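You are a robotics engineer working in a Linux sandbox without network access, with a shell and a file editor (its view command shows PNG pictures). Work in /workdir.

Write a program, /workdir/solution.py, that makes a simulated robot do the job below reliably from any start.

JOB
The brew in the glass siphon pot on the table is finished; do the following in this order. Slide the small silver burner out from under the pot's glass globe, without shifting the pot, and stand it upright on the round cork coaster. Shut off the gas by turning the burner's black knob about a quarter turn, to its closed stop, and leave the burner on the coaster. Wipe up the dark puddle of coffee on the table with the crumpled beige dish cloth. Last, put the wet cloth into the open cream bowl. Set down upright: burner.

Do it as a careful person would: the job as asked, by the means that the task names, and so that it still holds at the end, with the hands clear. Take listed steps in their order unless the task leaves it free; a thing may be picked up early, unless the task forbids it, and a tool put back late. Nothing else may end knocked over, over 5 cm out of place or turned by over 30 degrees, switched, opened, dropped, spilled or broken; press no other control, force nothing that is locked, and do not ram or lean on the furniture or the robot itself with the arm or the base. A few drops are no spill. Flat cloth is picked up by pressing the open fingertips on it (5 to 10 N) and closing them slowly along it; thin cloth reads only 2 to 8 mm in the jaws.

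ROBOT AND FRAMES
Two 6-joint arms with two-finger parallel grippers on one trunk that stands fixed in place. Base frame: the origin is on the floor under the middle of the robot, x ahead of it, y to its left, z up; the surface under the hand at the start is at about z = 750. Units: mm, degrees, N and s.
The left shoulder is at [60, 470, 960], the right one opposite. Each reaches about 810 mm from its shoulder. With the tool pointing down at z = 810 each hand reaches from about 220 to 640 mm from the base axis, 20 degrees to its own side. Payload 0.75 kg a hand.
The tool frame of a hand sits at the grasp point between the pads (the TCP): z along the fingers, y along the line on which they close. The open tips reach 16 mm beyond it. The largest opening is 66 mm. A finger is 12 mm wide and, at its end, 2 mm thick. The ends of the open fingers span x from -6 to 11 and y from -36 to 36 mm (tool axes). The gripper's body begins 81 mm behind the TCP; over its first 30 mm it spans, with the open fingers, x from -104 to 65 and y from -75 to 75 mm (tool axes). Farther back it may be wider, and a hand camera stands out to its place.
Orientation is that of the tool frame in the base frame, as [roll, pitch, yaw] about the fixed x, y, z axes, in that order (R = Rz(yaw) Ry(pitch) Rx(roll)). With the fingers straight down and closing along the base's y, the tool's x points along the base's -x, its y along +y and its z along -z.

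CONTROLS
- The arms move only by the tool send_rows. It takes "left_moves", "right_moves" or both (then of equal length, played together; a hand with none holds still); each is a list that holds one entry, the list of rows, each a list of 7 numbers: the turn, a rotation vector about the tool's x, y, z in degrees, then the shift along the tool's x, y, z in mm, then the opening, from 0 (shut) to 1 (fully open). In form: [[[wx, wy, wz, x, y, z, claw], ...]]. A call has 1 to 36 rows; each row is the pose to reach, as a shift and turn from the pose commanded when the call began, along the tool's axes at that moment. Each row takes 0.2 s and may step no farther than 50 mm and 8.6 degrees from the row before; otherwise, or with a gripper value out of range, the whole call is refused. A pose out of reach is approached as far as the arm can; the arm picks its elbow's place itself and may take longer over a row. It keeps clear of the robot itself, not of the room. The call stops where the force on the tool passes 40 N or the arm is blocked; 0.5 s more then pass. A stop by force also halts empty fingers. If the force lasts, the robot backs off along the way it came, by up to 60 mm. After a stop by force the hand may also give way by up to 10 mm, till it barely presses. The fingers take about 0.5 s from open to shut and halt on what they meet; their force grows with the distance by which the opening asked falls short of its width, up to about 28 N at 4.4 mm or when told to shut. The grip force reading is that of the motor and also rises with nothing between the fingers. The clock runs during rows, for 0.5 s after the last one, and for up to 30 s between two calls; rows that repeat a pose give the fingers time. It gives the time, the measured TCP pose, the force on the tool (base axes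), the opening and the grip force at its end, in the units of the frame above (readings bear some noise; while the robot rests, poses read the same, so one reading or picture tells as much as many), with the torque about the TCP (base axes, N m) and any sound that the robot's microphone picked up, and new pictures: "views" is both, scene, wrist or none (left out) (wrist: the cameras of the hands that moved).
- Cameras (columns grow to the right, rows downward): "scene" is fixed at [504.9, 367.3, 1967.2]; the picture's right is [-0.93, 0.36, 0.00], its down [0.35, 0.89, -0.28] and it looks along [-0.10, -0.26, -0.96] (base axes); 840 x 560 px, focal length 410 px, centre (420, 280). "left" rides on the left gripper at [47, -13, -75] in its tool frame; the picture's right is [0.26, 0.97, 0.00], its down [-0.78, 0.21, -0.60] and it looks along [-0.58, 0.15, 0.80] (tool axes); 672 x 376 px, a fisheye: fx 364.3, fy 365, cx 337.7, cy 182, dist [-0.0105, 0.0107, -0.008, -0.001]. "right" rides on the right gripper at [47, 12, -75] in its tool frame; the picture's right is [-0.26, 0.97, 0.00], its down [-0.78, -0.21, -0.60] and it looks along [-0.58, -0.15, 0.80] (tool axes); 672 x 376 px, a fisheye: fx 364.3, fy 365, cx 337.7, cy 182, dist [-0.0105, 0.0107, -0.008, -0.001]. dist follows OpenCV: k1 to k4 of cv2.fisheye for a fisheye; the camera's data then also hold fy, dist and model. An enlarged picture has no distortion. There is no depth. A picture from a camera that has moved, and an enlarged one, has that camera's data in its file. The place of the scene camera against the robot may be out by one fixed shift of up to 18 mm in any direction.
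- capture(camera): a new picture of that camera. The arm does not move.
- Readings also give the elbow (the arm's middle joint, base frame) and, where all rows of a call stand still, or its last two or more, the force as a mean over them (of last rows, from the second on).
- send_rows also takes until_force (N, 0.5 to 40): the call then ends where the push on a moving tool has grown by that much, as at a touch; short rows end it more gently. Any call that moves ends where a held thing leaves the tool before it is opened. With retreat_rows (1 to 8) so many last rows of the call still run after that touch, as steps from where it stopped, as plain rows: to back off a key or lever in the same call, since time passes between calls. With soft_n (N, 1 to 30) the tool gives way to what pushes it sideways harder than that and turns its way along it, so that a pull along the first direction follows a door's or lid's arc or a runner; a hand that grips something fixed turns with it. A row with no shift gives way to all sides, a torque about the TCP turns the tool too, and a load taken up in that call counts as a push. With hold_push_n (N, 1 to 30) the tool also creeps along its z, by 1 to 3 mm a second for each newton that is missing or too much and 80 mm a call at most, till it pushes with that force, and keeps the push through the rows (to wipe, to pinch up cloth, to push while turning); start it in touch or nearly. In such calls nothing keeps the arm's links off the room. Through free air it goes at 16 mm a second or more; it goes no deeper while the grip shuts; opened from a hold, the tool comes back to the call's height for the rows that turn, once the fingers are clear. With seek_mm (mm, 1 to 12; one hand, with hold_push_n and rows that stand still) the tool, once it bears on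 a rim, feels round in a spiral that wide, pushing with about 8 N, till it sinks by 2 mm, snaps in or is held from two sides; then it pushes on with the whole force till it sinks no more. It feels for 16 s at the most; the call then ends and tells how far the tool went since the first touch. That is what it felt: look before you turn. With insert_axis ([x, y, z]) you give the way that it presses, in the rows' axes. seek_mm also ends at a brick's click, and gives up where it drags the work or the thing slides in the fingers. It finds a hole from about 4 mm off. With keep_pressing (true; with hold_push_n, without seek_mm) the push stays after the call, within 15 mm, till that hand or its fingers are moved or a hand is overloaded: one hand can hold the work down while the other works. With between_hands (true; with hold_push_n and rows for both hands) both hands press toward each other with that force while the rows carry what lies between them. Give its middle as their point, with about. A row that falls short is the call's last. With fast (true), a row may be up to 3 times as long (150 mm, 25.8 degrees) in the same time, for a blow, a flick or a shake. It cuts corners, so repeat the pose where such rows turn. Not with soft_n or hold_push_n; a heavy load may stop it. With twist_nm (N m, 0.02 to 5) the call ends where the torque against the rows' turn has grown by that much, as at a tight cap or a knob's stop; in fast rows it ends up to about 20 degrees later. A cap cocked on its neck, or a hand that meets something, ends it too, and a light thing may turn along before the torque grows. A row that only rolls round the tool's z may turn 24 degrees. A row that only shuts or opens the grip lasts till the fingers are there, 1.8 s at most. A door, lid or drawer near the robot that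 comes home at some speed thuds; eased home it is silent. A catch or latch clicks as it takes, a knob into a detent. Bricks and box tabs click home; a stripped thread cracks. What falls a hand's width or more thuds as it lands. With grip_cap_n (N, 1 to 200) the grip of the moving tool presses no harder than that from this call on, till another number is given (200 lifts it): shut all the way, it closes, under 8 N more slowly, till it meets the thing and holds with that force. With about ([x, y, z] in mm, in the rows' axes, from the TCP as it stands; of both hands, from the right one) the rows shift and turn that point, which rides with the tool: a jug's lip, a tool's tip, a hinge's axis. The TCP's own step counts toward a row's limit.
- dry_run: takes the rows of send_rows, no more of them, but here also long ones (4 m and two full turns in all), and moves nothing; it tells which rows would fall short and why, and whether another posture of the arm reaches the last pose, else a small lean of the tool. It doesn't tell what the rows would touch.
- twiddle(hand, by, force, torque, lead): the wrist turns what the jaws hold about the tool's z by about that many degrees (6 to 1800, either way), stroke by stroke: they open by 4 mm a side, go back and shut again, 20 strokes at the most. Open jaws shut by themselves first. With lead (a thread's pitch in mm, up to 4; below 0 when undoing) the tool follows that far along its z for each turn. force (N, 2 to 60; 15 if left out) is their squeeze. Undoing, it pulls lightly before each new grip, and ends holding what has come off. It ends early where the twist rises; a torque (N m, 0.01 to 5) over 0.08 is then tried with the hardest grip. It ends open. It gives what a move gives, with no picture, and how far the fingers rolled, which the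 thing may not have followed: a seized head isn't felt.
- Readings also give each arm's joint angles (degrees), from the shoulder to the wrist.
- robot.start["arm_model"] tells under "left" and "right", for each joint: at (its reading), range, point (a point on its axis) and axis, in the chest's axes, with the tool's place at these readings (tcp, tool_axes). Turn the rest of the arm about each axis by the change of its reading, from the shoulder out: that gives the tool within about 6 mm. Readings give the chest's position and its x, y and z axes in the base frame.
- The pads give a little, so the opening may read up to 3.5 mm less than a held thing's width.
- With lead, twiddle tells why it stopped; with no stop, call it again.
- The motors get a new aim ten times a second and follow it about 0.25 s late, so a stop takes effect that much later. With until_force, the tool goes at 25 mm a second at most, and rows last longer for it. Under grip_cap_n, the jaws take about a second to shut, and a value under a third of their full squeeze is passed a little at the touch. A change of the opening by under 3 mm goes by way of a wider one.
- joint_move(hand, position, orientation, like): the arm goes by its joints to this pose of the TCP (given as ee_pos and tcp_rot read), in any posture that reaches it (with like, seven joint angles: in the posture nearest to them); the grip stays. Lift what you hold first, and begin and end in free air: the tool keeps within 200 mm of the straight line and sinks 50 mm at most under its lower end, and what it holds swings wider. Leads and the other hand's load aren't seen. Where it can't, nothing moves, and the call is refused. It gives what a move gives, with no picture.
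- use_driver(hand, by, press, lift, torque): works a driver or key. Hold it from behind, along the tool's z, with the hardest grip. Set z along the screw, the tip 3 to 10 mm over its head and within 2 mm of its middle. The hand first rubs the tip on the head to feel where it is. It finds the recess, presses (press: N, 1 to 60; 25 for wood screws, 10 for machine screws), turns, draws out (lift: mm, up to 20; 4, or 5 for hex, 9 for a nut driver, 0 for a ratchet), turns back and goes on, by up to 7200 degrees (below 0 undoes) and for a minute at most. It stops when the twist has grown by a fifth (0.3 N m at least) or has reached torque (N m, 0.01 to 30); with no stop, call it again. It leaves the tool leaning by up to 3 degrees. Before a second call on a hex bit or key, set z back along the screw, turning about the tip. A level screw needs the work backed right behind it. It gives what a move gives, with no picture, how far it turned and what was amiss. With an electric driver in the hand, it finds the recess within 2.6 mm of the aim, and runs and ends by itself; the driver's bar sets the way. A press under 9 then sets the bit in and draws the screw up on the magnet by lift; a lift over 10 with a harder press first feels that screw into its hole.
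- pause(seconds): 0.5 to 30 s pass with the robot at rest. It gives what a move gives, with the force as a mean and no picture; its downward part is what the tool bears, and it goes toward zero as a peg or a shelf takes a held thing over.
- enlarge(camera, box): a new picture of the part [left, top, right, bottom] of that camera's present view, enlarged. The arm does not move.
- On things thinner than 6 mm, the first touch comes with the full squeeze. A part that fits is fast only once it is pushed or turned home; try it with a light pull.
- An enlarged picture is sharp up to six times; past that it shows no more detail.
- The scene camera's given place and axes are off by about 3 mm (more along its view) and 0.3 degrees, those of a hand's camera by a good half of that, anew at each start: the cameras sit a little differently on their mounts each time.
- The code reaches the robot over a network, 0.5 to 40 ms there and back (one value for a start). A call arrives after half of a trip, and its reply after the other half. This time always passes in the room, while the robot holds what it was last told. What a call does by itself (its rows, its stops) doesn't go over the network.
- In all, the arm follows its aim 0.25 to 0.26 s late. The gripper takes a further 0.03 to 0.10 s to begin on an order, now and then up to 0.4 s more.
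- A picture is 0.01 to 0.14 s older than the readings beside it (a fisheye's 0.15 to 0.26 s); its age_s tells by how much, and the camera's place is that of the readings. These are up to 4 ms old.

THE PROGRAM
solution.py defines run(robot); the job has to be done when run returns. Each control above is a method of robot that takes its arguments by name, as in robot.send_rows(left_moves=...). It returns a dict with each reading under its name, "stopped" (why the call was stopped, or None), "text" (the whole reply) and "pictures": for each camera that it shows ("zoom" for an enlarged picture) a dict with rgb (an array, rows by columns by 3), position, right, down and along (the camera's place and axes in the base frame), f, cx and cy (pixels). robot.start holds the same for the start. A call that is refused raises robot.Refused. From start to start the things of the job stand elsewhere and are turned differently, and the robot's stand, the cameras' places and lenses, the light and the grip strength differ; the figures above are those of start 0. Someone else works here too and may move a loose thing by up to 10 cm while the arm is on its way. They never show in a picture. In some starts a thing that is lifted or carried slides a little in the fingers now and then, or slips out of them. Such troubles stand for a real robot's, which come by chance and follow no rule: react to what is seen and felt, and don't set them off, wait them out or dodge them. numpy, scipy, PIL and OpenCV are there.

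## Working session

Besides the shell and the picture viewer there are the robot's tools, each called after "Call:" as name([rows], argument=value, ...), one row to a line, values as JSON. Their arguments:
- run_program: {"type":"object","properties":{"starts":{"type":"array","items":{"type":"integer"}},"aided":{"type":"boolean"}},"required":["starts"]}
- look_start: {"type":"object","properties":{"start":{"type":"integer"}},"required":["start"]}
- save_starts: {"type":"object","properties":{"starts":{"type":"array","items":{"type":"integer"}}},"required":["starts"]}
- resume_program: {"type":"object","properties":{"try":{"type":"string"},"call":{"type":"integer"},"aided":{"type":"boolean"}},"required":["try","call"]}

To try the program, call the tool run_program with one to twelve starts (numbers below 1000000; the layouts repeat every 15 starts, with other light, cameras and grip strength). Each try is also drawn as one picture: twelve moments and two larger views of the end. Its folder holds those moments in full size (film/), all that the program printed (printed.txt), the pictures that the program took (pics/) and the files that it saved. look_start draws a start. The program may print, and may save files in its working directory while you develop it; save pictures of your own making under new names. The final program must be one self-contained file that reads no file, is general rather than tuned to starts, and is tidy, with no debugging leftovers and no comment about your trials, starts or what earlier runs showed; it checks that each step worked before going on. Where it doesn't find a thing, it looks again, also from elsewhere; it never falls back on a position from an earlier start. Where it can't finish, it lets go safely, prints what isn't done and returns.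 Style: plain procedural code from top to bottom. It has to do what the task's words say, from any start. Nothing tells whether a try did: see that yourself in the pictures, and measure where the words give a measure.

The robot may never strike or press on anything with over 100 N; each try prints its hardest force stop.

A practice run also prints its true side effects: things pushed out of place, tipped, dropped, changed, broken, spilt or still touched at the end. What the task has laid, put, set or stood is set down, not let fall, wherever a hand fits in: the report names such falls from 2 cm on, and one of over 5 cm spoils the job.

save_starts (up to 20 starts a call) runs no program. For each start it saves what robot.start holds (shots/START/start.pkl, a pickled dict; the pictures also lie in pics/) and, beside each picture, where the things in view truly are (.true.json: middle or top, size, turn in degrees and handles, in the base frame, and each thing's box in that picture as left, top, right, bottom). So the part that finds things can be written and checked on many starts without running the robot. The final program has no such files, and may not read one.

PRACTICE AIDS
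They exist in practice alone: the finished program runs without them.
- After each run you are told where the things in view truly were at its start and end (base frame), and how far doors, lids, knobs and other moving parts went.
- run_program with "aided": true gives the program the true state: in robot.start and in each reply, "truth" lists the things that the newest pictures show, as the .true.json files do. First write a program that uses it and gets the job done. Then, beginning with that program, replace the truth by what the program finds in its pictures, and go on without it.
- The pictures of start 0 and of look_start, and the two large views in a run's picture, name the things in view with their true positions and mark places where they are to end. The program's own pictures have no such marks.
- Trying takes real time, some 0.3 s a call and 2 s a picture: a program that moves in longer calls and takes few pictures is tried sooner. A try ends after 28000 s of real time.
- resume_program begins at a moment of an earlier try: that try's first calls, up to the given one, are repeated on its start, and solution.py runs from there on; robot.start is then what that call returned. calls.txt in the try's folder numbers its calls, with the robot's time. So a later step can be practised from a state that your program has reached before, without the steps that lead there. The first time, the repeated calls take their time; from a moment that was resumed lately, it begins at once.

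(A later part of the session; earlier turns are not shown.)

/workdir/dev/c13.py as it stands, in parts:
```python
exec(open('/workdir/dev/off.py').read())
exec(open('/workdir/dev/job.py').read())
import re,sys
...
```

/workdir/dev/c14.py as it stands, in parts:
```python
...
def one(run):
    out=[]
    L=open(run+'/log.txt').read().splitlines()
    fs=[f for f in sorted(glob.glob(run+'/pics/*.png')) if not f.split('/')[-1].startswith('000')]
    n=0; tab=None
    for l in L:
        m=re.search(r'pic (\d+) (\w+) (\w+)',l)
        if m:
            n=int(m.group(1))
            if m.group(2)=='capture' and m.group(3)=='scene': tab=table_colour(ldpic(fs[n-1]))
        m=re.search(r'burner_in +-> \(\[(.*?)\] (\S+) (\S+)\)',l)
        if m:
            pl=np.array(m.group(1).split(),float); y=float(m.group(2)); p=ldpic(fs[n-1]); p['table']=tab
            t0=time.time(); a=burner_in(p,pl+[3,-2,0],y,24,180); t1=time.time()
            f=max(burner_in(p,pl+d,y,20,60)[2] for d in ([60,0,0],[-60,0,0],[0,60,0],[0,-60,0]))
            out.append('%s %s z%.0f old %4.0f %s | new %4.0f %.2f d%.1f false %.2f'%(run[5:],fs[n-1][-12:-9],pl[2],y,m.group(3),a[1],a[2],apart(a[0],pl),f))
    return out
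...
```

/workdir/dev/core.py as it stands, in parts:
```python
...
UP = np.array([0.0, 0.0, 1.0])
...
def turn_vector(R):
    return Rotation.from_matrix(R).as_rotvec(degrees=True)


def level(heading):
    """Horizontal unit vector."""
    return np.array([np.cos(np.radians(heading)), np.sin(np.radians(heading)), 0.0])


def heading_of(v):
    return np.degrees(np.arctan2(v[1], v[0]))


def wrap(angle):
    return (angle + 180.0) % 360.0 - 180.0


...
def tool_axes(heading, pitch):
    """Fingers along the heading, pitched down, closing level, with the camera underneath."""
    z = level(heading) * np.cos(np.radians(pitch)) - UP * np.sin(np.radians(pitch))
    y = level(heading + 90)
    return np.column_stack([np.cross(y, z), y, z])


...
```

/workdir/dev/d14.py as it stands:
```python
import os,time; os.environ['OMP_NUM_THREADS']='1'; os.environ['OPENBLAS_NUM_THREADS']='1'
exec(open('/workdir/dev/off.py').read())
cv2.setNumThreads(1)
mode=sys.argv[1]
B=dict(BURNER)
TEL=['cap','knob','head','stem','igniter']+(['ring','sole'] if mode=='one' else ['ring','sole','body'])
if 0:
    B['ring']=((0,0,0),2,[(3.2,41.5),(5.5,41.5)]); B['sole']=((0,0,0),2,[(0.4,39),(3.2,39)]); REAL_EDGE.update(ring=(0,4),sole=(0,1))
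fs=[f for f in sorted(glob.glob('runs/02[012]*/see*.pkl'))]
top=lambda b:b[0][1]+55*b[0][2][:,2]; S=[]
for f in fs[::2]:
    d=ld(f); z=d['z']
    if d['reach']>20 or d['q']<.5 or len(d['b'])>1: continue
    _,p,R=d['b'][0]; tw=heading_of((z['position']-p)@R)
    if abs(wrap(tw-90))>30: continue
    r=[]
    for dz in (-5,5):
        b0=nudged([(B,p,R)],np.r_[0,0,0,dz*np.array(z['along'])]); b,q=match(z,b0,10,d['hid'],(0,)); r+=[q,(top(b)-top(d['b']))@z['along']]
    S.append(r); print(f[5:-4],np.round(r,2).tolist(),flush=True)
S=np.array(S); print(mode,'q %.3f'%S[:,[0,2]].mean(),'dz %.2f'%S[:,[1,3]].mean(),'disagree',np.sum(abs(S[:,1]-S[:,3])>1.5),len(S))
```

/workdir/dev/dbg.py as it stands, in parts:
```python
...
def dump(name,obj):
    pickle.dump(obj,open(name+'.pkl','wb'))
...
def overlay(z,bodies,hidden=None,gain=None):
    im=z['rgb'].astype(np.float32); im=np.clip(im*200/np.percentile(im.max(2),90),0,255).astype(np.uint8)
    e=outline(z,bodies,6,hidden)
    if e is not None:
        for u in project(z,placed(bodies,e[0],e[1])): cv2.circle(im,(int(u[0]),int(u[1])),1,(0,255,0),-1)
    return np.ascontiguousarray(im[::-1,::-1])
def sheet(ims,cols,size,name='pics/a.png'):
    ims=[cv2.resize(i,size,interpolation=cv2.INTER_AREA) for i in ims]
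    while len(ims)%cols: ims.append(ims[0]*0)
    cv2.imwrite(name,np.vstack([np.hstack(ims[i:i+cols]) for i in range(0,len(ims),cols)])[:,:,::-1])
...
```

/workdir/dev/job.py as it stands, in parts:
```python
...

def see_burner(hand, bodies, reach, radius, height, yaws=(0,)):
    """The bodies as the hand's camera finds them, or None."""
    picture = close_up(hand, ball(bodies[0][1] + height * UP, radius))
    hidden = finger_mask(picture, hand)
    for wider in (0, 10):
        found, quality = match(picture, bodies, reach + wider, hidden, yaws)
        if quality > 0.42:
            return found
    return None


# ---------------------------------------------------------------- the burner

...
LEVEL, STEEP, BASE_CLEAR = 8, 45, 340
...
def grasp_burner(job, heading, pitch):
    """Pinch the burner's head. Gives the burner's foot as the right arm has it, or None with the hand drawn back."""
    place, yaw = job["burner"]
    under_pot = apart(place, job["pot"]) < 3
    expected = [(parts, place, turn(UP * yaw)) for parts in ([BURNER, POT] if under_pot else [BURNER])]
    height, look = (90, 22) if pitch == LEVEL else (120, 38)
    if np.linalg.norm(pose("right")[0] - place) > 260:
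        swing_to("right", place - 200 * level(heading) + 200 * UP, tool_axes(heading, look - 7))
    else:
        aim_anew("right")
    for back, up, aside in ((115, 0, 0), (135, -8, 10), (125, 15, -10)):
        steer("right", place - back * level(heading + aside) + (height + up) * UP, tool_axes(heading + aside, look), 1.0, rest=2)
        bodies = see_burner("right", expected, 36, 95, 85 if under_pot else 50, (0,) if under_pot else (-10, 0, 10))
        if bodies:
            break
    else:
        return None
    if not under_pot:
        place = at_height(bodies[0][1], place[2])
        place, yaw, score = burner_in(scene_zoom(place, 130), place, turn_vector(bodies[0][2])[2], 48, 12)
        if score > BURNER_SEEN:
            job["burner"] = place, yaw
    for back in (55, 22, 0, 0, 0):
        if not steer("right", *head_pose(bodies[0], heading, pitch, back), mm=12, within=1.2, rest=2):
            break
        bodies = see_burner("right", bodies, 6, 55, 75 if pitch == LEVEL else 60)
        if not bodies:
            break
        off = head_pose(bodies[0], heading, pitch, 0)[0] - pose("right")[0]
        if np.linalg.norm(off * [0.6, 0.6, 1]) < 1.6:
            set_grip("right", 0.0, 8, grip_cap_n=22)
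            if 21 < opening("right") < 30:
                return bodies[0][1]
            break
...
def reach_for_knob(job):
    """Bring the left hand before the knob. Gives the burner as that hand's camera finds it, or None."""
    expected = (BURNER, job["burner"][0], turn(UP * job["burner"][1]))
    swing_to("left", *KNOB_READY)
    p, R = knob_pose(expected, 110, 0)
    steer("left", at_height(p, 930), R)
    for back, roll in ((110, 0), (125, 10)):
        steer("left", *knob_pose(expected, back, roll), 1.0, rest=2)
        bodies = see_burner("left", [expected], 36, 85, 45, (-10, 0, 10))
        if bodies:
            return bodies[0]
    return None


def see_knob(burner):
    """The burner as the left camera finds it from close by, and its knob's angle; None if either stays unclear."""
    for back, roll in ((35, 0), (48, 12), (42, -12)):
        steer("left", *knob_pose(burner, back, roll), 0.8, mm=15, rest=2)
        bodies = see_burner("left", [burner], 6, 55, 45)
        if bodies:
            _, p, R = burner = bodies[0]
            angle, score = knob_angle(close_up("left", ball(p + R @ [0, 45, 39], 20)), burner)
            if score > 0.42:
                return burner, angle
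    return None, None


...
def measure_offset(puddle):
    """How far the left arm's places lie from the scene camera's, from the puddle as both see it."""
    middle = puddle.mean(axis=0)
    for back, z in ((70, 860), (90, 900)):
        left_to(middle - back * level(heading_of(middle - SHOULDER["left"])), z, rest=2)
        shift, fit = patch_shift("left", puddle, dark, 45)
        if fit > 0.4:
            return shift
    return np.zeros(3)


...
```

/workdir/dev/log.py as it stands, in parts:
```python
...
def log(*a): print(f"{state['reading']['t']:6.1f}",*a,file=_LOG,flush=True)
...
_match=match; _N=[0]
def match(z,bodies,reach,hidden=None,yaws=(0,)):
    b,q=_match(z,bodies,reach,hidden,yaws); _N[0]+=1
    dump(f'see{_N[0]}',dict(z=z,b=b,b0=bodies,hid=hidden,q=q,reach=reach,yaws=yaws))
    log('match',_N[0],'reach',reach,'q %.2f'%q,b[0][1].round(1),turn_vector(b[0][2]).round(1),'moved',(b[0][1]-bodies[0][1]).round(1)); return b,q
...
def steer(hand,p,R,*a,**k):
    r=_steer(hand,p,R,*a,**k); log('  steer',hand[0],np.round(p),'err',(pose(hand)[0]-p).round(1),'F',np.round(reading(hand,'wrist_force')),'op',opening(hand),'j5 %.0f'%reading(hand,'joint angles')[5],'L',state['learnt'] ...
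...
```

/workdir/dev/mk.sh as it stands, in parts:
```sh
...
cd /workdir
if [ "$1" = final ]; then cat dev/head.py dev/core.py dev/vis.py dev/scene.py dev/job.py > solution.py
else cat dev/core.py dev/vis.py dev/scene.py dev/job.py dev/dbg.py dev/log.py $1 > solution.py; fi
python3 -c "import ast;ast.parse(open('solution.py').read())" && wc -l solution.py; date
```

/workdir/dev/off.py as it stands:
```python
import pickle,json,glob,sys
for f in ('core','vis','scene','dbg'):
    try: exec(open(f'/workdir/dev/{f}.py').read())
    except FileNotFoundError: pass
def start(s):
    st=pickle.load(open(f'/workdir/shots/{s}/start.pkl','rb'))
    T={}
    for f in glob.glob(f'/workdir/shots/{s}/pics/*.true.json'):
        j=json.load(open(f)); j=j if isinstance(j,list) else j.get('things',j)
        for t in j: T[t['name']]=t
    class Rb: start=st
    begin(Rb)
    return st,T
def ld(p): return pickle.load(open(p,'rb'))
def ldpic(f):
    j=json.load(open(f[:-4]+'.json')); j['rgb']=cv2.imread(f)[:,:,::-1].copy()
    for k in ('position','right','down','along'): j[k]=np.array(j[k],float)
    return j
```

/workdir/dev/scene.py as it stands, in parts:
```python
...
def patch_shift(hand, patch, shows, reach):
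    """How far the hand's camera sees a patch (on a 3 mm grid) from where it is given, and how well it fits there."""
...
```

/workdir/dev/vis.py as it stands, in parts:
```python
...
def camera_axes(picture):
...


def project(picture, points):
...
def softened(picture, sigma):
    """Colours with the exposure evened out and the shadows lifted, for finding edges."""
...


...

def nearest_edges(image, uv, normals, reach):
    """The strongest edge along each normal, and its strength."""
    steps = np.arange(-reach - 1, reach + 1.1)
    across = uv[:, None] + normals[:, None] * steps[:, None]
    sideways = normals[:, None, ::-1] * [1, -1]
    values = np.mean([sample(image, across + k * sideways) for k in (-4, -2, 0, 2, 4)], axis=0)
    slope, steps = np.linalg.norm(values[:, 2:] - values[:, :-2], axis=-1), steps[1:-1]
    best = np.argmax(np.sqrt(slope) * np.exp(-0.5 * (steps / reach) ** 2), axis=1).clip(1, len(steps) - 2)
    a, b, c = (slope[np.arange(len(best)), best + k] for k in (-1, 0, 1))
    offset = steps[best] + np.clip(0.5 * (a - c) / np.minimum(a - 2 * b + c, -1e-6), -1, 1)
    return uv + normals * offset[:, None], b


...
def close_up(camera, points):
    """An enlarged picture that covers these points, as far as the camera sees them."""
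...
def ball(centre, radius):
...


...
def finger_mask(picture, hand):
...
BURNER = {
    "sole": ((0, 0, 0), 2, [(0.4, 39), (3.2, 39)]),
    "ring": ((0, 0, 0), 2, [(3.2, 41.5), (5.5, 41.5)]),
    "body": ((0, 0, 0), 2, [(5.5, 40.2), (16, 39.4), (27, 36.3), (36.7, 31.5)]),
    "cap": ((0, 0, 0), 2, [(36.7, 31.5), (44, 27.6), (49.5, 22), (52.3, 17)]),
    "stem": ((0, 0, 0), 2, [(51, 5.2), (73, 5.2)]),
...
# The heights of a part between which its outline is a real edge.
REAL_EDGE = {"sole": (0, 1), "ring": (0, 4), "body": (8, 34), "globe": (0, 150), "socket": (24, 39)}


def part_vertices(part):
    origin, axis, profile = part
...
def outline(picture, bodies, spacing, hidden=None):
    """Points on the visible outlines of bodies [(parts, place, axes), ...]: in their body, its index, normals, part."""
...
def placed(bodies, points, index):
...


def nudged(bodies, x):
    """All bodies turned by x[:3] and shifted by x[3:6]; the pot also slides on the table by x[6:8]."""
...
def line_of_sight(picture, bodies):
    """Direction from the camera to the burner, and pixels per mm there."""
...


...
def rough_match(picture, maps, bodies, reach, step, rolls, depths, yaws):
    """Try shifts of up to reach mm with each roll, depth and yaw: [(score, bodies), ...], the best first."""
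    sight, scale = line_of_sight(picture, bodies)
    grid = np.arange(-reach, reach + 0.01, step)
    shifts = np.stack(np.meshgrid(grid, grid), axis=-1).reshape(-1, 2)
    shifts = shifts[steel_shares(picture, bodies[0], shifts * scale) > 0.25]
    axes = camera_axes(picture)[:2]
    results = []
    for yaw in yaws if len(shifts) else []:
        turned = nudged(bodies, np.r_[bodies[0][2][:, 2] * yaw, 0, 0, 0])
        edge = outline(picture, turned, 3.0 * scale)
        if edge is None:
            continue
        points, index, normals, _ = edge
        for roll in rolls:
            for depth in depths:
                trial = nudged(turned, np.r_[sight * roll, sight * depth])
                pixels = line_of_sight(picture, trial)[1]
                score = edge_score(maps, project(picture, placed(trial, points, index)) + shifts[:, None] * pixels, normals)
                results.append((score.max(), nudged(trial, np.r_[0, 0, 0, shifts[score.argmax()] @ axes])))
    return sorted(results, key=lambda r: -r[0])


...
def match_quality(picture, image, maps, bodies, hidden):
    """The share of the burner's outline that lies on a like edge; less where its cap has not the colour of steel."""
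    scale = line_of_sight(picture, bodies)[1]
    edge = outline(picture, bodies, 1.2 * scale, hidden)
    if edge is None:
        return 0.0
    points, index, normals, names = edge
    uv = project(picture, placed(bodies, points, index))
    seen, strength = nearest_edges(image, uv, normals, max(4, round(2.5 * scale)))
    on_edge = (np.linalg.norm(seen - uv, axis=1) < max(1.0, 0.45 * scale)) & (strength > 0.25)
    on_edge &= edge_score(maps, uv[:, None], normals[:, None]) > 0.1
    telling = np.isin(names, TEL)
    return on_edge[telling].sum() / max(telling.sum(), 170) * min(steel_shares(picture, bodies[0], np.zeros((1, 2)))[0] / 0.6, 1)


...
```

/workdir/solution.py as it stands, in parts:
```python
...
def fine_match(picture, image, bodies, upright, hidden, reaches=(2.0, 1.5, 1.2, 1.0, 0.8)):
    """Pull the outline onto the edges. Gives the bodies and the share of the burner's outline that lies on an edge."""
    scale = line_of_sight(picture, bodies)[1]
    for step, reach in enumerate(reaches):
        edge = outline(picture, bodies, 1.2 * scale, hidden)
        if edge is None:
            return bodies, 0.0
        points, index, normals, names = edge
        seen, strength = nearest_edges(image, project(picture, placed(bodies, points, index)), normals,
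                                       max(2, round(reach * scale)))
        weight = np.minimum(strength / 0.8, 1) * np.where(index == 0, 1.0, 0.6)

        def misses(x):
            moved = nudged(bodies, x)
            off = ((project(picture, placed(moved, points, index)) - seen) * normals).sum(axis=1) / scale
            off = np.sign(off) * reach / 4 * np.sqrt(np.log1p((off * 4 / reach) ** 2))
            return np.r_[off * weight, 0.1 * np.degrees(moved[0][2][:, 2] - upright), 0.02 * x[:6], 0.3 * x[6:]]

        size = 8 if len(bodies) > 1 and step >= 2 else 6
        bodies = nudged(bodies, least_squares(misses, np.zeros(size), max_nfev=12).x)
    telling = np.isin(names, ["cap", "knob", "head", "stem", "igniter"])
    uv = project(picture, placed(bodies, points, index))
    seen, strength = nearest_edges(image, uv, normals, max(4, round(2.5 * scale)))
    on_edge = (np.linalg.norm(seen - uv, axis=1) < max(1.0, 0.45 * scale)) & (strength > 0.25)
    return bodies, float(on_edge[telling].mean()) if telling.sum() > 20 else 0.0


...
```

View /workdir/pics/a.png

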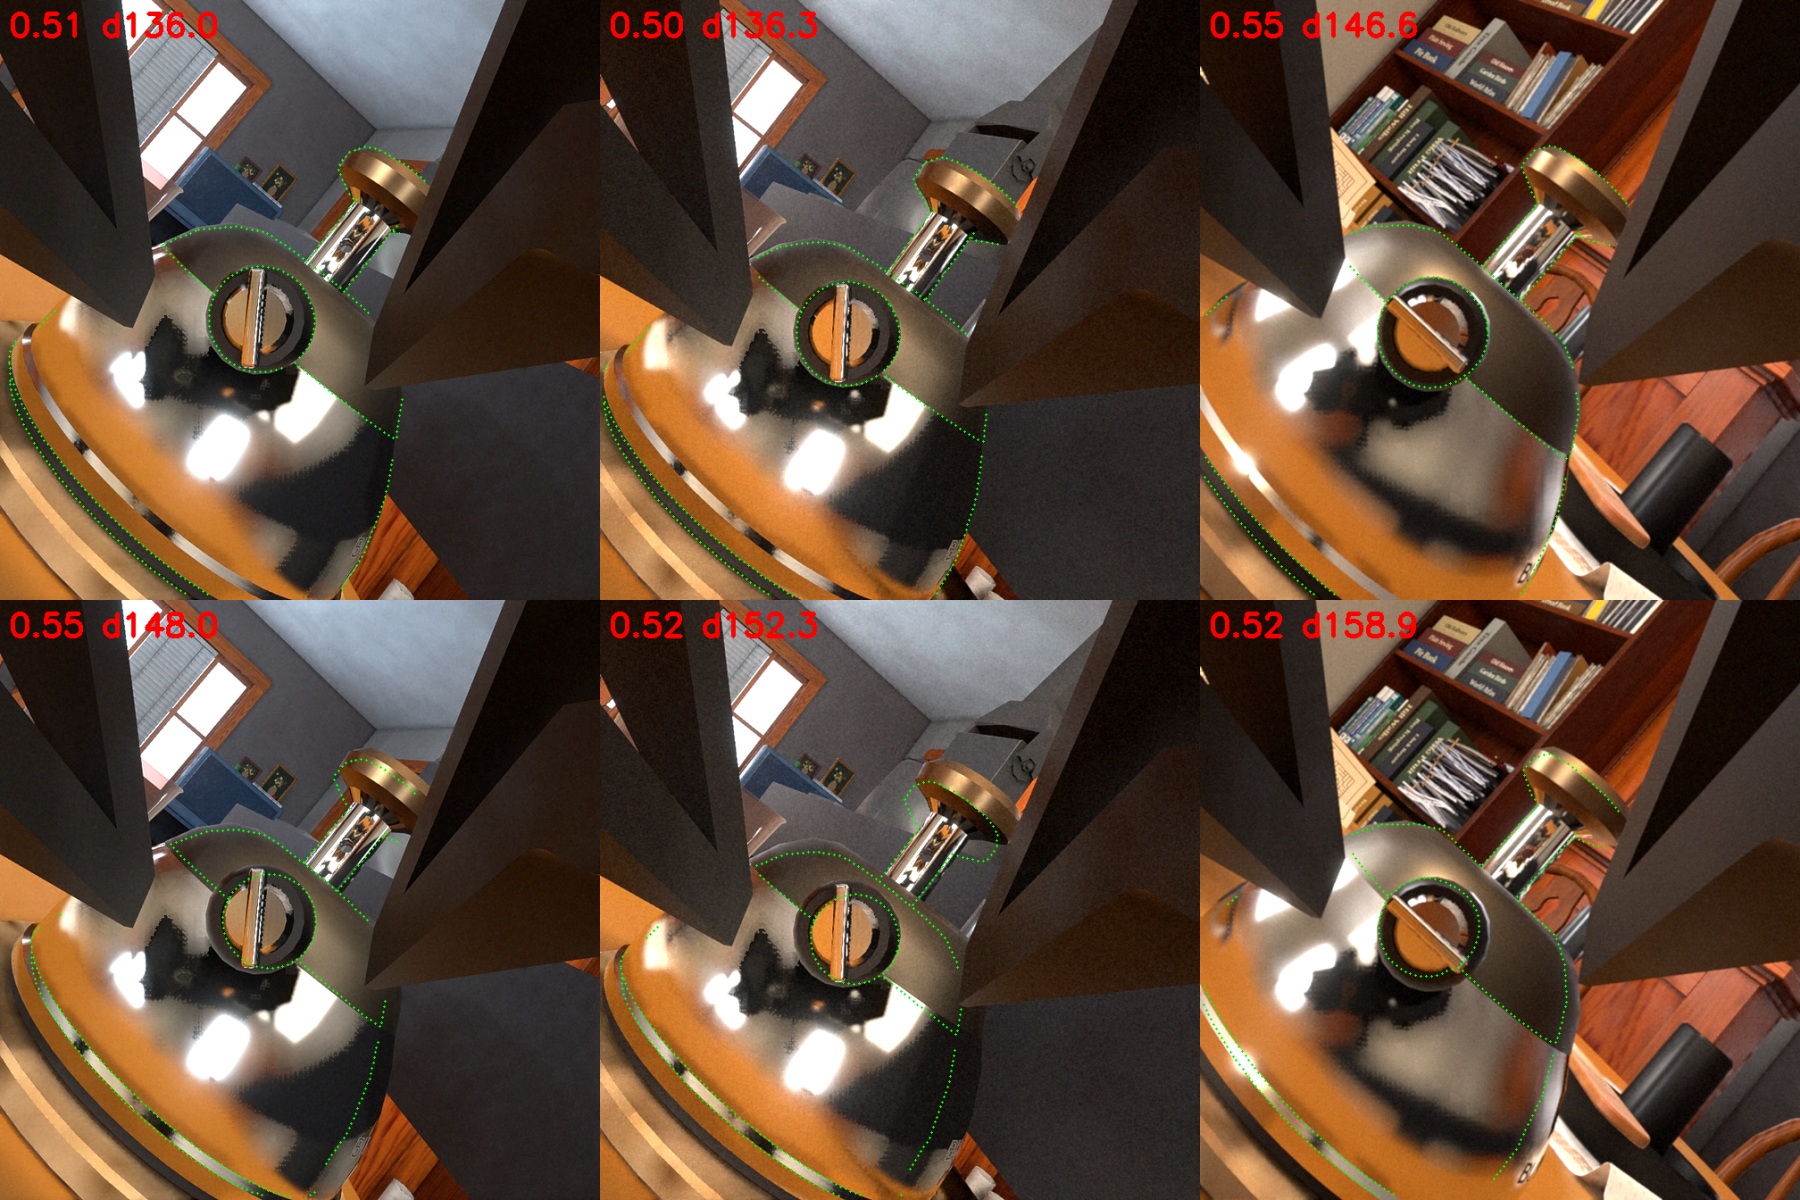

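```bash
cd /workdir; python3 - <<'E'
s=open('dev/vis.py').read()
s=s.replace('''def nearest_edges(image, uv, normals, reach):
    """The strongest edge along each normal, and its strength."""''','''def nearest_edges(image, uv, normals, reach, signs=0):
    """The strongest edge along each normal, and its strength; a sign tells whether it has to get brighter or darker."""''')
s=s.replace('''    slope, steps = np.linalg.norm(values[:, 2:] - values[:, :-2], axis=-1), steps[1:-1]
''','''    rise, steps = values[:, 2:] - values[:, :-2], steps[1:-1]
    slope = np.linalg.norm(rise, axis=-1) * (rise.sum(axis=-1) * np.reshape(signs, (-1, 1)) >= 0)
''')
s=s.replace('''        points, index, normals, _ = edge
        for roll in rolls:''','''        points, index, normals, _ = (column[~np.isin(edge[3], list(BRIGHTER_OUTSIDE))] for column in edge)
        for roll in rolls:''')
s=s.replace('''        points, index, normals, _ = edge
        seen, strength = nearest_edges(image, project(picture, placed(bodies, points, index)), normals,
                                       max(2, round(reach * scale)))''','''        points, index, normals, names = edge
        seen, strength = nearest_edges(image, project(picture, placed(bodies, points, index)), normals,
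                                       max(2, round(reach * scale)), [BRIGHTER_OUTSIDE.get(name, 0) for name in names])''')
s=s.replace('''"globe": (0, 150), "socket": (24, 39)}
''','''"globe": (0, 150), "socket": (24, 39)}
# The two edges of the black sole look alike, and like those of a chrome stripe, but for their sign.
BRIGHTER_OUTSIDE = {"sole": 1, "ring": -1}
''')
s=s.replace('np.isin(names, TEL)','np.isin(names, ["cap", "knob", "head", "stem", "igniter"])')
open('dev/vis.py','w').write(s)
E
cat > /tmp/t.py <<'E'
exec(open('/workdir/dev/off.py').read())
d=ld('runs/022_start6/see20.pkl'); z=d['z']; _,p,R=d['b'][0]; b=[(BURNER,p,R)]
pts,idx,n,names=outline(z,b,6); uv=project(z,placed(b,pts,idx)); c=project(z,p+R@[0,0,20])
k=names=='sole'; print('outward?',((uv-c)*n).sum(1)[k].min())
E
python3 /tmp/t.py; sed -i "s/fs\[::2\]/fs[(mode=='two')::2]/" dev/d14.py; time (python3 dev/d14.py one >/tmp/o0 & python3 dev/d14.py two >/tmp/o1; wait); paste /tmp/o0 /tmp/o1 | awk '{gsub(/[\[\],]/,""); print}'
```

```text
outward? 201.60491728840645
020_start13/see10 0.53 1.59 0.52 1.29	020_start13/see11 0.42 -2.77 0.44 0.9
020_start13/see12 0.5 -3.77 0.49 -3.87	020_start13/see6 0.47 -3.44 0.46 -3.63
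020_start13/see7 0.49 -2.9 0.48 -2.88	020_start13/see8 0.51 -2.89 0.51 -2.72
020_start13/see9 0.49 -3.62 0.49 -3.59	020_start5/see11 0.57 -3.33 0.56 -3.26
020_start5/see10 0.55 -3.55 0.54 -3.53	020_start5/see13 0.52 -3.17 0.56 0.23
020_start5/see12 0.5 -3.11 0.58 0.33	020_start5/see15 0.55 -3.43 0.56 -3.45
020_start5/see14 0.55 -3.61 0.54 -3.52	020_start5/see17 0.54 -3.04 0.55 -3.11
020_start5/see16 0.51 -2.58 0.57 0.25	020_start8/see16 0.5 -2.79 0.51 -3.61
020_start8/see15 0.54 -3.24 0.54 -3.23	020_start8/see18 0.53 -3.12 0.53 -3.02
020_start8/see17 0.49 -2.41 0.5 -2.39	020_start8/see21 0.57 0.56 0.57 0.57
020_start8/see19 0.54 -2.95 0.53 -2.94	021_start11/see11 0.6 0.86 0.58 0.87
020_start8/see20 0.51 -2.35 0.51 -2.34	021_start11/see13 0.54 0.93 0.53 0.93
021_start11/see12 0.57 1.49 0.56 1.49	021_start11/see15 0.47 1.55 0.47 1.55
021_start11/see14 0.51 -3.3 0.52 -3.3	021_start11/see17 0.59 -3.25 0.61 -3.24
021_start11/see16 0.46 1.35 0.46 1.36	021_start12/see12 0.56 -2.45 0.56 -2.44
021_start12/see11 0.59 -2.97 0.59 -2.97	021_start12/see14 0.63 0.88 0.62 0.88
021_start12/see13 0.52 -2.13 0.51 -2.14	021_start12/see16 0.48 -2.26 0.49 -2.26
021_start12/see15 0.61 1.35 0.6 1.37	021_start12/see18 0.59 -3.12 0.6 -3.12
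021_start12/see17 0.47 -2.76 0.47 -2.76	022_start10/see13 0.56 -2.88 0.56 -2.87
022_start10/see12 0.51 -3.26 0.51 -3.25	022_start10/see15 0.49 0.63 0.47 -3.58
022_start10/see14 0.53 -2.74 0.57 0.02	022_start10/see17 0.57 -2.62 0.58 0.04
022_start10/see16 0.6 -2.89 0.59 -2.89	022_start26/see11 0.63 1.05 0.62 1.06
022_start10/see18 0.51 -3.49 0.51 -3.51	022_start26/see13 0.52 -1.25 0.51 0.98
022_start26/see12 0.6 1.47 0.59 1.49	022_start26/see15 0.49 -2.87 0.48 -2.86
022_start26/see14 0.64 -3.2 0.64 -3.21	022_start26/see17 0.59 -3.31 0.6 -3.26
022_start26/see16 0.47 -2.71 0.49 -2.71	022_start4/see10 0.63 -3.7 0.62 -3.69
022_start4/see11 0.55 -2.95 0.55 -2.94	022_start4/see12 0.54 0.41 0.54 8.78
022_start4/see15 0.58 0.29 0.54 -3.93	022_start4/see14 0.54 -2.91 0.53 -3.13
022_start4/see17 0.53 -3.36 0.52 -3.4	022_start4/see18 0.61 5.16 0.59 0.57
022_start6/see15 0.56 -2.98 0.55 -2.89	022_start6/see16 0.58 1.25 0.59 1.29
022_start6/see17 0.53 1.27 0.52 1.32	022_start6/see18 0.5 1.63 0.51 1.61
022_start6/see19 0.52 1.53 0.52 1.54	022_start6/see21 0.59 0.32 0.6 0.33
022_start6/see20 0.47 1.3 0.47 1.27	022_start7/see11 0.52 -2.81 0.52 -2.81
022_start7/see10 0.55 -2.63 0.55 -2.63	022_start7/see13 0.52 -3.03 0.52 -3.02
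022_start7/see14 0.51 -3.03 0.5 -3.04	022_start7/see15 0.55 -2.64 0.54 -2.65
022_start7/see16 0.51 -2.85 0.55 -0.05	022_start7/see17 0.6 -2.88 0.59 -2.83
022_start7/see18 0.56 -3.13 0.54 -3.13	022_start7/see19 0.54 -3.08 0.53 -3.08
022_start7/see21 0.54 -3.25 0.53 -3.24	022_start7/see20 0.55 -2.7 0.55 -2.72
022_start7/see8 0.62 -3.07 0.62 -3.07	022_start7/see7 0.55 0.96 0.55 0.94
022_start9/see15 0.55 0.53 0.55 0.53	022_start7/see9 0.59 -2.44 0.59 -2.45
022_start9/see17 0.59 0.82 0.59 0.85	022_start9/see16 0.62 0.97 0.61 0.98
022_start9/see19 0.54 -2.19 0.54 -2.19	022_start9/see18 0.52 -2.13 0.51 -2.14
022_start9/see20 0.58 0.53 0.58 0.57	022_start9/see21 0.62 1.12 0.63 1.13
022_start9/see22 0.58 0.89 0.59 0.87	022_start9/see23 0.61 0.39 0.6 0.36
one q 0.538 dz -1.70 disagree 5 44	two q 0.551 dz -1.28 disagree 7 44
real	2m13.051s
user	4m14.341s
sys	0m7.057s
```

```bash
cd /workdir; python3 - <<'E'
s=open('dev/vis.py').read()
s=s.replace('''    seen, strength = nearest_edges(image, uv, normals, max(4, round(2.5 * scale)))
''','''    signs = np.array([BRIGHTER_OUTSIDE.get(name, 0) for name in names])
    seen, strength = nearest_edges(image, uv, normals, max(4, round(2.5 * scale)), signs)
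''')
s=s.replace('''"stem", "igniter"])
    return on_edge''','''"stem", "igniter"]) | (on_edge & (signs != 0))
    return on_edge''')
open('dev/vis.py','w').write(s)
E
time (python3 dev/d14.py one >/tmp/o0 & python3 dev/d14.py two >/tmp/o1; wait); cat /tmp/o0 /tmp/o1 | awk '{gsub(/[\[\],]/,""); print}' | awk '($3-$5>1.5||$5-$3>1.5||$2=="q")'
```

```text
one q 0.632 dz -1.88 disagree 0 44
two q 0.645 dz -1.56 disagree 0 44
real	2m6.097s
user	4m1.132s
sys	0m6.630s
```

```bash
cd /workdir; python3 - <<'E'
s=open('dev/job.py').read()
a=s.index('def see_burner'); b=s.index('# ---------------------------------------------------------------- the burner')
s=s[:a]+'''def see_burner(hand, bodies, height, far=False):
    """The bodies as the hand's camera finds them, or None. From afar, the arm may be off by several centimetres."""
    picture = close_up(hand, ball(bodies[0][1] + height * UP, 115 if far else 55))
    hidden, yaws = finger_mask(picture, hand), (-10, 0, 10) if far else (0,)
    fits = [match(picture, bodies, 63 if far else 6, hidden, yaws)]
    if far or fits[0][1] < 0.5:
        fits.append(match(picture, fits[0][0] if far else bodies, 20, hidden, yaws))
    found, quality = max(fits, key=lambda fit: fit[1])
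    return found if quality > 0.37 else None


'''+s[b:]
s=s.replace('''    height, look = (90, 22) if pitch == LEVEL else (120, 38)''','''    height, look = (90, 25) if pitch == LEVEL else (120, 41)''')
s=s.replace('tool_axes(heading, look - 7))','tool_axes(heading, look - 10))')
s=s.replace('''    for back, up, aside in ((115, 0, 0), (135, -8, 10), (125, 15, -10)):
        steer("right", place - back * level(heading + aside) + (height + up) * UP, tool_axes(heading + aside, look), 1.0, rest=2)
        bodies = see_burner("right", expected, 36, 95, 85 if under_pot else 50, (0,) if under_pot else (-10, 0, 10))
''','''    for back, up, aside, down in ((115, 0, 0, 0), (135, 0, 10, 5), (125, 15, -10, 0)):
        steer("right", place - back * level(heading + aside) + (height + up) * UP, tool_axes(heading + aside, look + down), 1.0, rest=2)
        bodies = see_burner("right", expected, 70 if under_pot else 50, far=True)
''')
s=s.replace('see_burner("right", bodies, 6, 55, 75 if pitch == LEVEL else 60)','see_burner("right", bodies, 75 if pitch == LEVEL else 60)')
s=s.replace('see_burner("left", [expected], 36, 85, 45, (-10, 0, 10))','see_burner("left", [expected], 45, far=True)')
s=s.replace('see_burner("left", [burner], 6, 55, 45)','see_burner("left", [burner], 45)')
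s=s.replace('patch_shift("left", puddle, dark, 45)','patch_shift("left", puddle, dark, 60)')
open('dev/job.py','w').write(s)
s=open('dev/log.py').read()
s=s.replace("def match(z,bodies,reach,hidden=None,yaws=(0,)):","def match(z,bodies,reach,hidden,yaws):").replace("dict(z=z,b=b","dict(z={k:v for k,v in z.items() if k!='steel'},b=b")
open('dev/log.py','w').write(s)
E
grep -n "see_burner" dev/job.py
cat > dev/d10.py <<'E'
import os,time; os.environ['OMP_NUM_THREADS']='1'; os.environ['OPENBLAS_NUM_THREADS']='1'
exec(open('/workdir/dev/off.py').read())
cv2.setNumThreads(1)
part=int(sys.argv[1]); rng=np.random.default_rng(part+7)
fs=[f for f in sorted(glob.glob('runs/0[12]*/see*.pkl')) if '014_start3/see' not in f]
top=lambda b:b[0][1]+55*b[0][2][:,2]
fix=lambda b:[(BURNER,)+tuple(b[0][1:])]+list(b[1:])
out=[]
for f in fs[part::2]:
    d=ld(f); z=d['z']; ax=camera_axes(z); far=d['reach']>20
    if not far and abs(wrap(heading_of((z['position']-d['b'][0][1])@d['b'][0][2])-90))>30:
        t=time.time(); b,q=match(z,fix(d['b0']),6,d['hid'],(0,))
        if q<.5: b,q=max([(b,q),match(z,fix(d['b0']),20,d['hid'],(0,))],key=lambda f:f[1])
        t=time.time()-t
        out.append(('P' if '023_start10' not in f else 'W',f,d['q'],q,np.linalg.norm(top(b)-top(d['b'])),t))
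    if d['q']>.5 and (far or rng.random()<.5):
        a=rng.uniform(-40,220) ; r=rng.uniform(35,85) if far else rng.uniform(28,45)
        b0=nudged(fix(d['b']),np.r_[0,0,0,r*(np.cos(np.radians(a))*ax[0]+np.sin(np.radians(a))*ax[1])])
        b,q=match(z,b0,20,d['hid'],(0,)); e=np.linalg.norm(top(b)-top(d['b']))
        if e>6: out.append(('N',f,d['q'],q,e,0))
pickle.dump(out,open(f'/tmp/neg/r{part}.pkl','wb'))
E
time (python3 dev/d10.py 0 & python3 dev/d10.py 1; wait); python3 - <<'E'
import pickle,numpy as np
R=[x for p in (0,1) for x in pickle.load(open(f'/tmp/neg/r{p}.pkl','rb'))]
f=lambda x:f'{x[1][5:-4]} {x[2]:.2f}->{x[3]:.2f} e{x[4]:.1f}'
P=[x for x in R if x[0]=='P']; N=[x for x in R if x[0]=='N']
print(len(P),len(N),'t',np.mean([x[5] for x in P]))
print('low P',[f(x) for x in sorted(P,key=lambda x:x[3])[:10]])
print('err P',[f(x) for x in sorted(P,key=lambda x:-x[4])[:10]])
print('high N',[f(x) for x in sorted(N,key=lambda x:-x[3])[:10]])
print('W',[f(x) for x in R if x[0]=='W'])
E
```

```text
64:def see_burner(hand, bodies, height, far=False):
123:        bodies = see_burner("right", expected, 70 if under_pot else 50, far=True)
136:        bodies = see_burner("right", bodies, 75 if pitch == LEVEL else 60)
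332:        bodies = see_burner("left", [expected], 45, far=True)
342:        bodies = see_burner("left", [burner], 45)
366:        bodies = see_burner("left", [burner], 45)
130 169 t 2.2211959508749155
low P ['021_start4/see6 0.29->0.11 e13.8', '021_start4/see7 0.33->0.11 e1.3', '019_start3/see7 0.22->0.13 e31.2', '019_start3/see8 0.30->0.13 e51.0', '013_start0/see3 0.56->0.42 e0.0', '021_start26/see3 0.57->0.43 e0.0', '019_start3/see2 0.53->0.43 e0.1', '019_start11/see3 0.57->0.44 e0.1', '022_start4/see3 0.57->0.47 e0.1', '022_start26/see3 0.54->0.47 e0.1']
err P ['019_start3/see8 0.30->0.13 e51.0', '019_start3/see7 0.22->0.13 e31.2', '021_start4/see6 0.29->0.11 e13.8', '022_start6/see7 0.66->0.55 e10.2', '021_start11/see4 0.63->0.50 e2.1', '020_start8/see7 0.51->0.60 e1.8', '021_start12/see6 0.69->0.60 e1.6', '022_start6/see2 0.59->0.53 e1.3', '021_start4/see7 0.33->0.11 e1.3', '022_start26/see7 0.73->0.64 e1.2']
high N ['022_start26/see13 0.61->0.38 e10.9', '022_start4/see4 0.64->0.34 e10.0', '019_start3/see18 0.57->0.33 e31.4', '022_start10/see16 0.71->0.33 e13.8', '022_start6/see9 0.61->0.32 e31.5', '020_start13/see7 0.64->0.31 e14.1', '020_start11/see7 0.64->0.31 e25.4', '021_start12/see11 0.67->0.29 e15.5', '014_start2/see1 0.62->0.29 e8.4', '021_start11/see13 0.66->0.28 e17.8']
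W ['023_start10/see3 0.43->0.09 e4.2', '023_start10/see5 0.38->0.24 e17.9', '023_start10/see7 0.50->0.22 e22.5', '023_start10/see2 0.34->0.09 e7.5', '023_start10/see4 0.47->0.14 e23.9', '023_start10/see6 0.48->0.24 e8.2', '023_start10/see8 0.42->0.22 e22.2']
real	5m0.508s
user	9m28.301s
sys	0m14.293s
```

```bash
cd /workdir; cat > dev/d12.py <<'E'
exec(open('/workdir/dev/off.py').read())
fix=lambda b:[(BURNER,)+tuple(b[0][1:])]+list(b[1:])
ims=[]
for n in ('022_start6/see7',):
    d=ld(f'runs/{n}.pkl'); z=d['z']
    for b,q in [(fix(d['b']),d['q'])]+[match(z,fix(d['b0']),r,d['hid'],(0,)) for r in (6,20)]:
        im=overlay(z,b,d['hid']); cv2.putText(im,'%.2f d%.1f'%(q,(b[0][1]+55*b[0][2][:,2]-z['position'])@z['along']),(10,40),0,1.2,(255,0,0),3); ims.append(im); print(b[0][1],turn_vector(b[0][2]))
sheet(ims,3,(600,600))
E
python3 dev/d12.py; grep -n "match [5-9] " runs/022_start6/log.txt
```

```text
[461.7  -6.  738.2] [2.5 3.6 1. ]
[461.6  -6.1 738.2] [2.5 3.6 0.9]
[471.7  -1.7 738.9] [2.5 2.5 5.4]
34:  27.7 match 5 reach 6 q 0.65 [570.8   0.4 741.6] [1.6 3.  4.2] moved [-0.1  0.6 -0.1]
61:  56.9 match 6 reach 36 q 0.68 [459.   -6.1 738.2] [2.2 4.3 0.5] moved [-11.7  37.4 -11.8]
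66:  67.1 match 7 reach 6 q 0.66 [461.7  -6.  738.2] [2.5 3.6 1. ] moved [ 2.6  0.  -0. ]
69:  69.8 match 8 reach 6 q 0.61 [462.   -8.1 739.8] [2.1 4.3 1.1] moved [ 0.3 -2.   1.6]
72:  72.2 match 9 reach 6 q 0.61 [462.  -10.2 740.8] [1.4 4.7 0.8] moved [ 0.  -2.1  1. ]
```

View /workdir/pics/a.png

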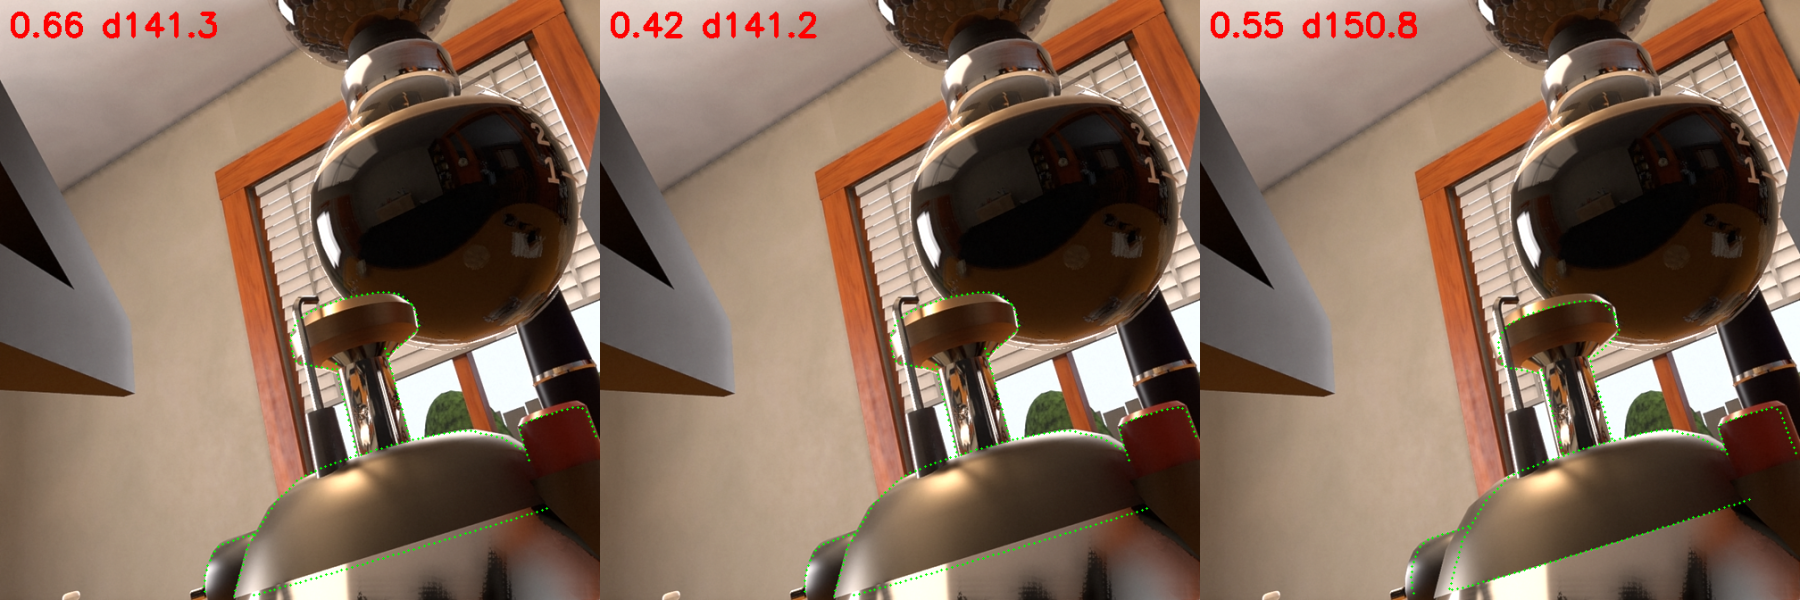

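```bash
cd /workdir; cat > dev/d15.py <<'E'
exec(open('/workdir/dev/off.py').read())
fix=lambda b:[(BURNER,)+tuple(b[0][1:])]+list(b[1:])
rows=[]
for f in sorted(glob.glob('runs/02[0-3]*/see*.pkl')):
    d=ld(f); z=d['z']
    if d['q']<.52 or d['reach']>20 or '023_start10' in f: continue
    b=fix(d['b']); _,p,R=b[0]; s=(z['position']-p)@R
    if abs(wrap(heading_of(s)-90))<30: continue
    sc=line_of_sight(z,b)[1]; e=outline(z,b,1.0*sc,d['hid']); pts,idx,n,names=e
    uv=project(z,placed(b,pts,idx)); seen,st=nearest_edges(softened(z,1.0),uv,n,round(3.5*sc)); off=((seen-uv)*n).sum(1)/sc
    g=lambda m:np.median(off[m&(st>.3)]) if (m&(st>.3)).sum()>4 else np.nan
    r=[s[2],np.hypot(*s[:2]),g((names=='cap')&(pts[:,2]<36.8)),g((names=='cap')&(pts[:,2]>51)),g((names=='cap')&(pts[:,2]>38)&(pts[:,2]<47)),g((names=='head')&(pts[:,2]>80)),g((names=='head')&(pts[:,2]<75)),g(names=='body')]
    rows.append(r); print(f[5:-4].ljust(20),len(b),' '.join('%6.1f'%v for v in r))
print('camh dist seam captop capside headtop headlow body')
E
python3 dev/d15.py | awk 'NR%2==0 || /camh/'
```

```text
020_start11/see11    1  103.8   93.4    0.0   -0.1    0.1   -0.4    0.6    0.4
020_start11/see3     2   44.1  112.2   -0.1   -0.4    1.4   -0.1    0.1    nan
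020_start11/see5     2   42.4   89.0   -0.0   -0.5    1.8   -0.1   -0.5    nan
020_start11/see8     1   99.3  112.9   -0.0   -0.1    0.2   -0.6    0.7    0.2
020_start13/see2     2   40.9  143.0   -0.0   -0.6    1.0   -0.0    0.1    nan
020_start13/see4     2   43.5   88.3    0.0   -0.9    0.1   -0.7    0.1    nan
020_start5/see3      2   40.8  113.1   -0.0   -0.5    0.9   -0.1   -0.0    nan
020_start5/see6      1  102.2  149.7    0.0   -0.1    0.4   -1.2    0.2    0.4
020_start5/see8      1  102.4   96.0    0.0   -0.1    0.1   -0.5    0.6    0.4
020_start8/see12     1   99.1  115.6   -0.0   -0.1    0.2   -0.6    0.4    0.2
020_start8/see2      2   44.5  146.8   -0.0   -0.7    0.8    0.0    0.2    nan
020_start8/see4      2   41.4   88.8    0.0   -0.8    0.4   -0.5    0.1    nan
020_start8/see8      1  100.2  118.2    0.0    0.1    0.5   -0.3    0.5    0.2
021_start11/see2     2   47.2  140.3    nan   -0.4    nan    0.1    0.1    nan
021_start11/see4     2   40.8   89.1   -0.0   -0.2    2.4    0.3   -0.9    nan
021_start11/see7     1   98.7  146.6    0.0   -0.2    0.4   -0.0    0.5    0.6
021_start11/see9     1  102.0   91.6    0.0   -0.1    0.1   -0.4    0.6    0.3
021_start12/see3     2   35.2  112.5    nan   -1.4    0.3   -0.4   -0.1    nan
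021_start12/see6     1   93.5  152.1    0.1   -0.2    0.3   -1.0    0.4    0.4
021_start12/see8     1  100.5   98.0    0.0    0.0    0.3   -0.2    0.4    0.2
021_start26/see10    1  103.5  147.6   -0.0   -0.3    0.2   -1.4    0.2    0.4
021_start26/see12    1  105.4   93.2   -0.1   -0.2    0.6   -0.1    0.0    0.2
021_start26/see15    1  103.5  116.2    0.0   -0.2    0.5   -0.3    0.2    0.0
021_start26/see2     2   46.1  141.4    nan   -0.4    nan    0.2   -0.1    nan
021_start26/see4     2   40.9   90.9    0.0   -0.8    0.3   -0.6    0.1    nan
021_start26/see7     1   99.8  116.1    0.0   -0.0    0.3   -0.2    0.6    0.2
021_start4/see2      2   42.8  144.5   -0.0   -0.6    1.2   -0.1    0.1    nan
021_start4/see4      2   41.3   88.2   -0.0   -0.4    1.3    0.0   -0.6    nan
022_start10/see3     2   28.2  148.6    nan   -2.0    0.7   -0.2   -0.3    nan
022_start10/see5     2   37.9   91.1   -0.0   -0.6    0.2   -0.9    0.1    nan
022_start10/see9     1   37.5  116.8   -0.0   -1.7    0.5   -0.2   -0.0    nan
022_start26/see3     2   39.9  114.4   -0.0   -0.5    0.8   -0.1    0.0    nan
022_start26/see5     2   39.5   93.8   -0.0   -0.8    0.3   -0.4    0.1    nan
022_start26/see8     1  103.6  116.9    0.0    0.0    0.4   -0.2    0.4    0.3
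022_start4/see2      2   41.1  147.0    0.0   -0.6    0.8   -0.1    0.2    nan
022_start4/see4      2   40.1   90.3   -0.0   -0.3    1.6   -0.1   -0.8    nan
022_start4/see7      1  103.6  112.9    0.0   -0.0    0.3   -0.2    0.5    0.4
022_start6/see11     1   88.3  150.5   -0.1    0.1    0.1   -1.7    0.6    0.3
022_start6/see13     1  104.3   94.5    0.0   -0.3    0.1   -0.6    0.7    0.4
022_start6/see3      2   36.1  115.6    nan   -0.6    1.3    0.1   -0.0    nan
022_start6/see5      2   39.9   93.5    0.0   -0.9    0.2   -0.7    0.2    nan
022_start6/see8      1   35.2  113.9    nan   -0.5    0.2   -0.2   -0.0    nan
022_start7/see2      2   46.4  148.1   -0.0   -0.6    1.0    0.0    0.3    nan
022_start7/see4      2   40.7   88.8    0.0   -1.0    0.0   -1.0    0.3    nan
022_start9/see2      2   40.1  147.1   -0.0   -0.6    0.9   -0.1    0.0    nan
022_start9/see4      2   39.2   89.3   -0.0   -0.8    0.1   -0.8    0.1    nan
022_start9/see7      1  100.9  112.9   -0.0    0.0    0.3   -0.4    0.6    0.2
023_start6/see2      2   36.9  153.1   -0.0   -0.6    1.0   -0.1    0.0    nan
023_start6/see4      2   37.2   90.3    0.0   -0.7    0.2   -1.1    0.1    nan
camh dist seam captop capside headtop headlow body
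```

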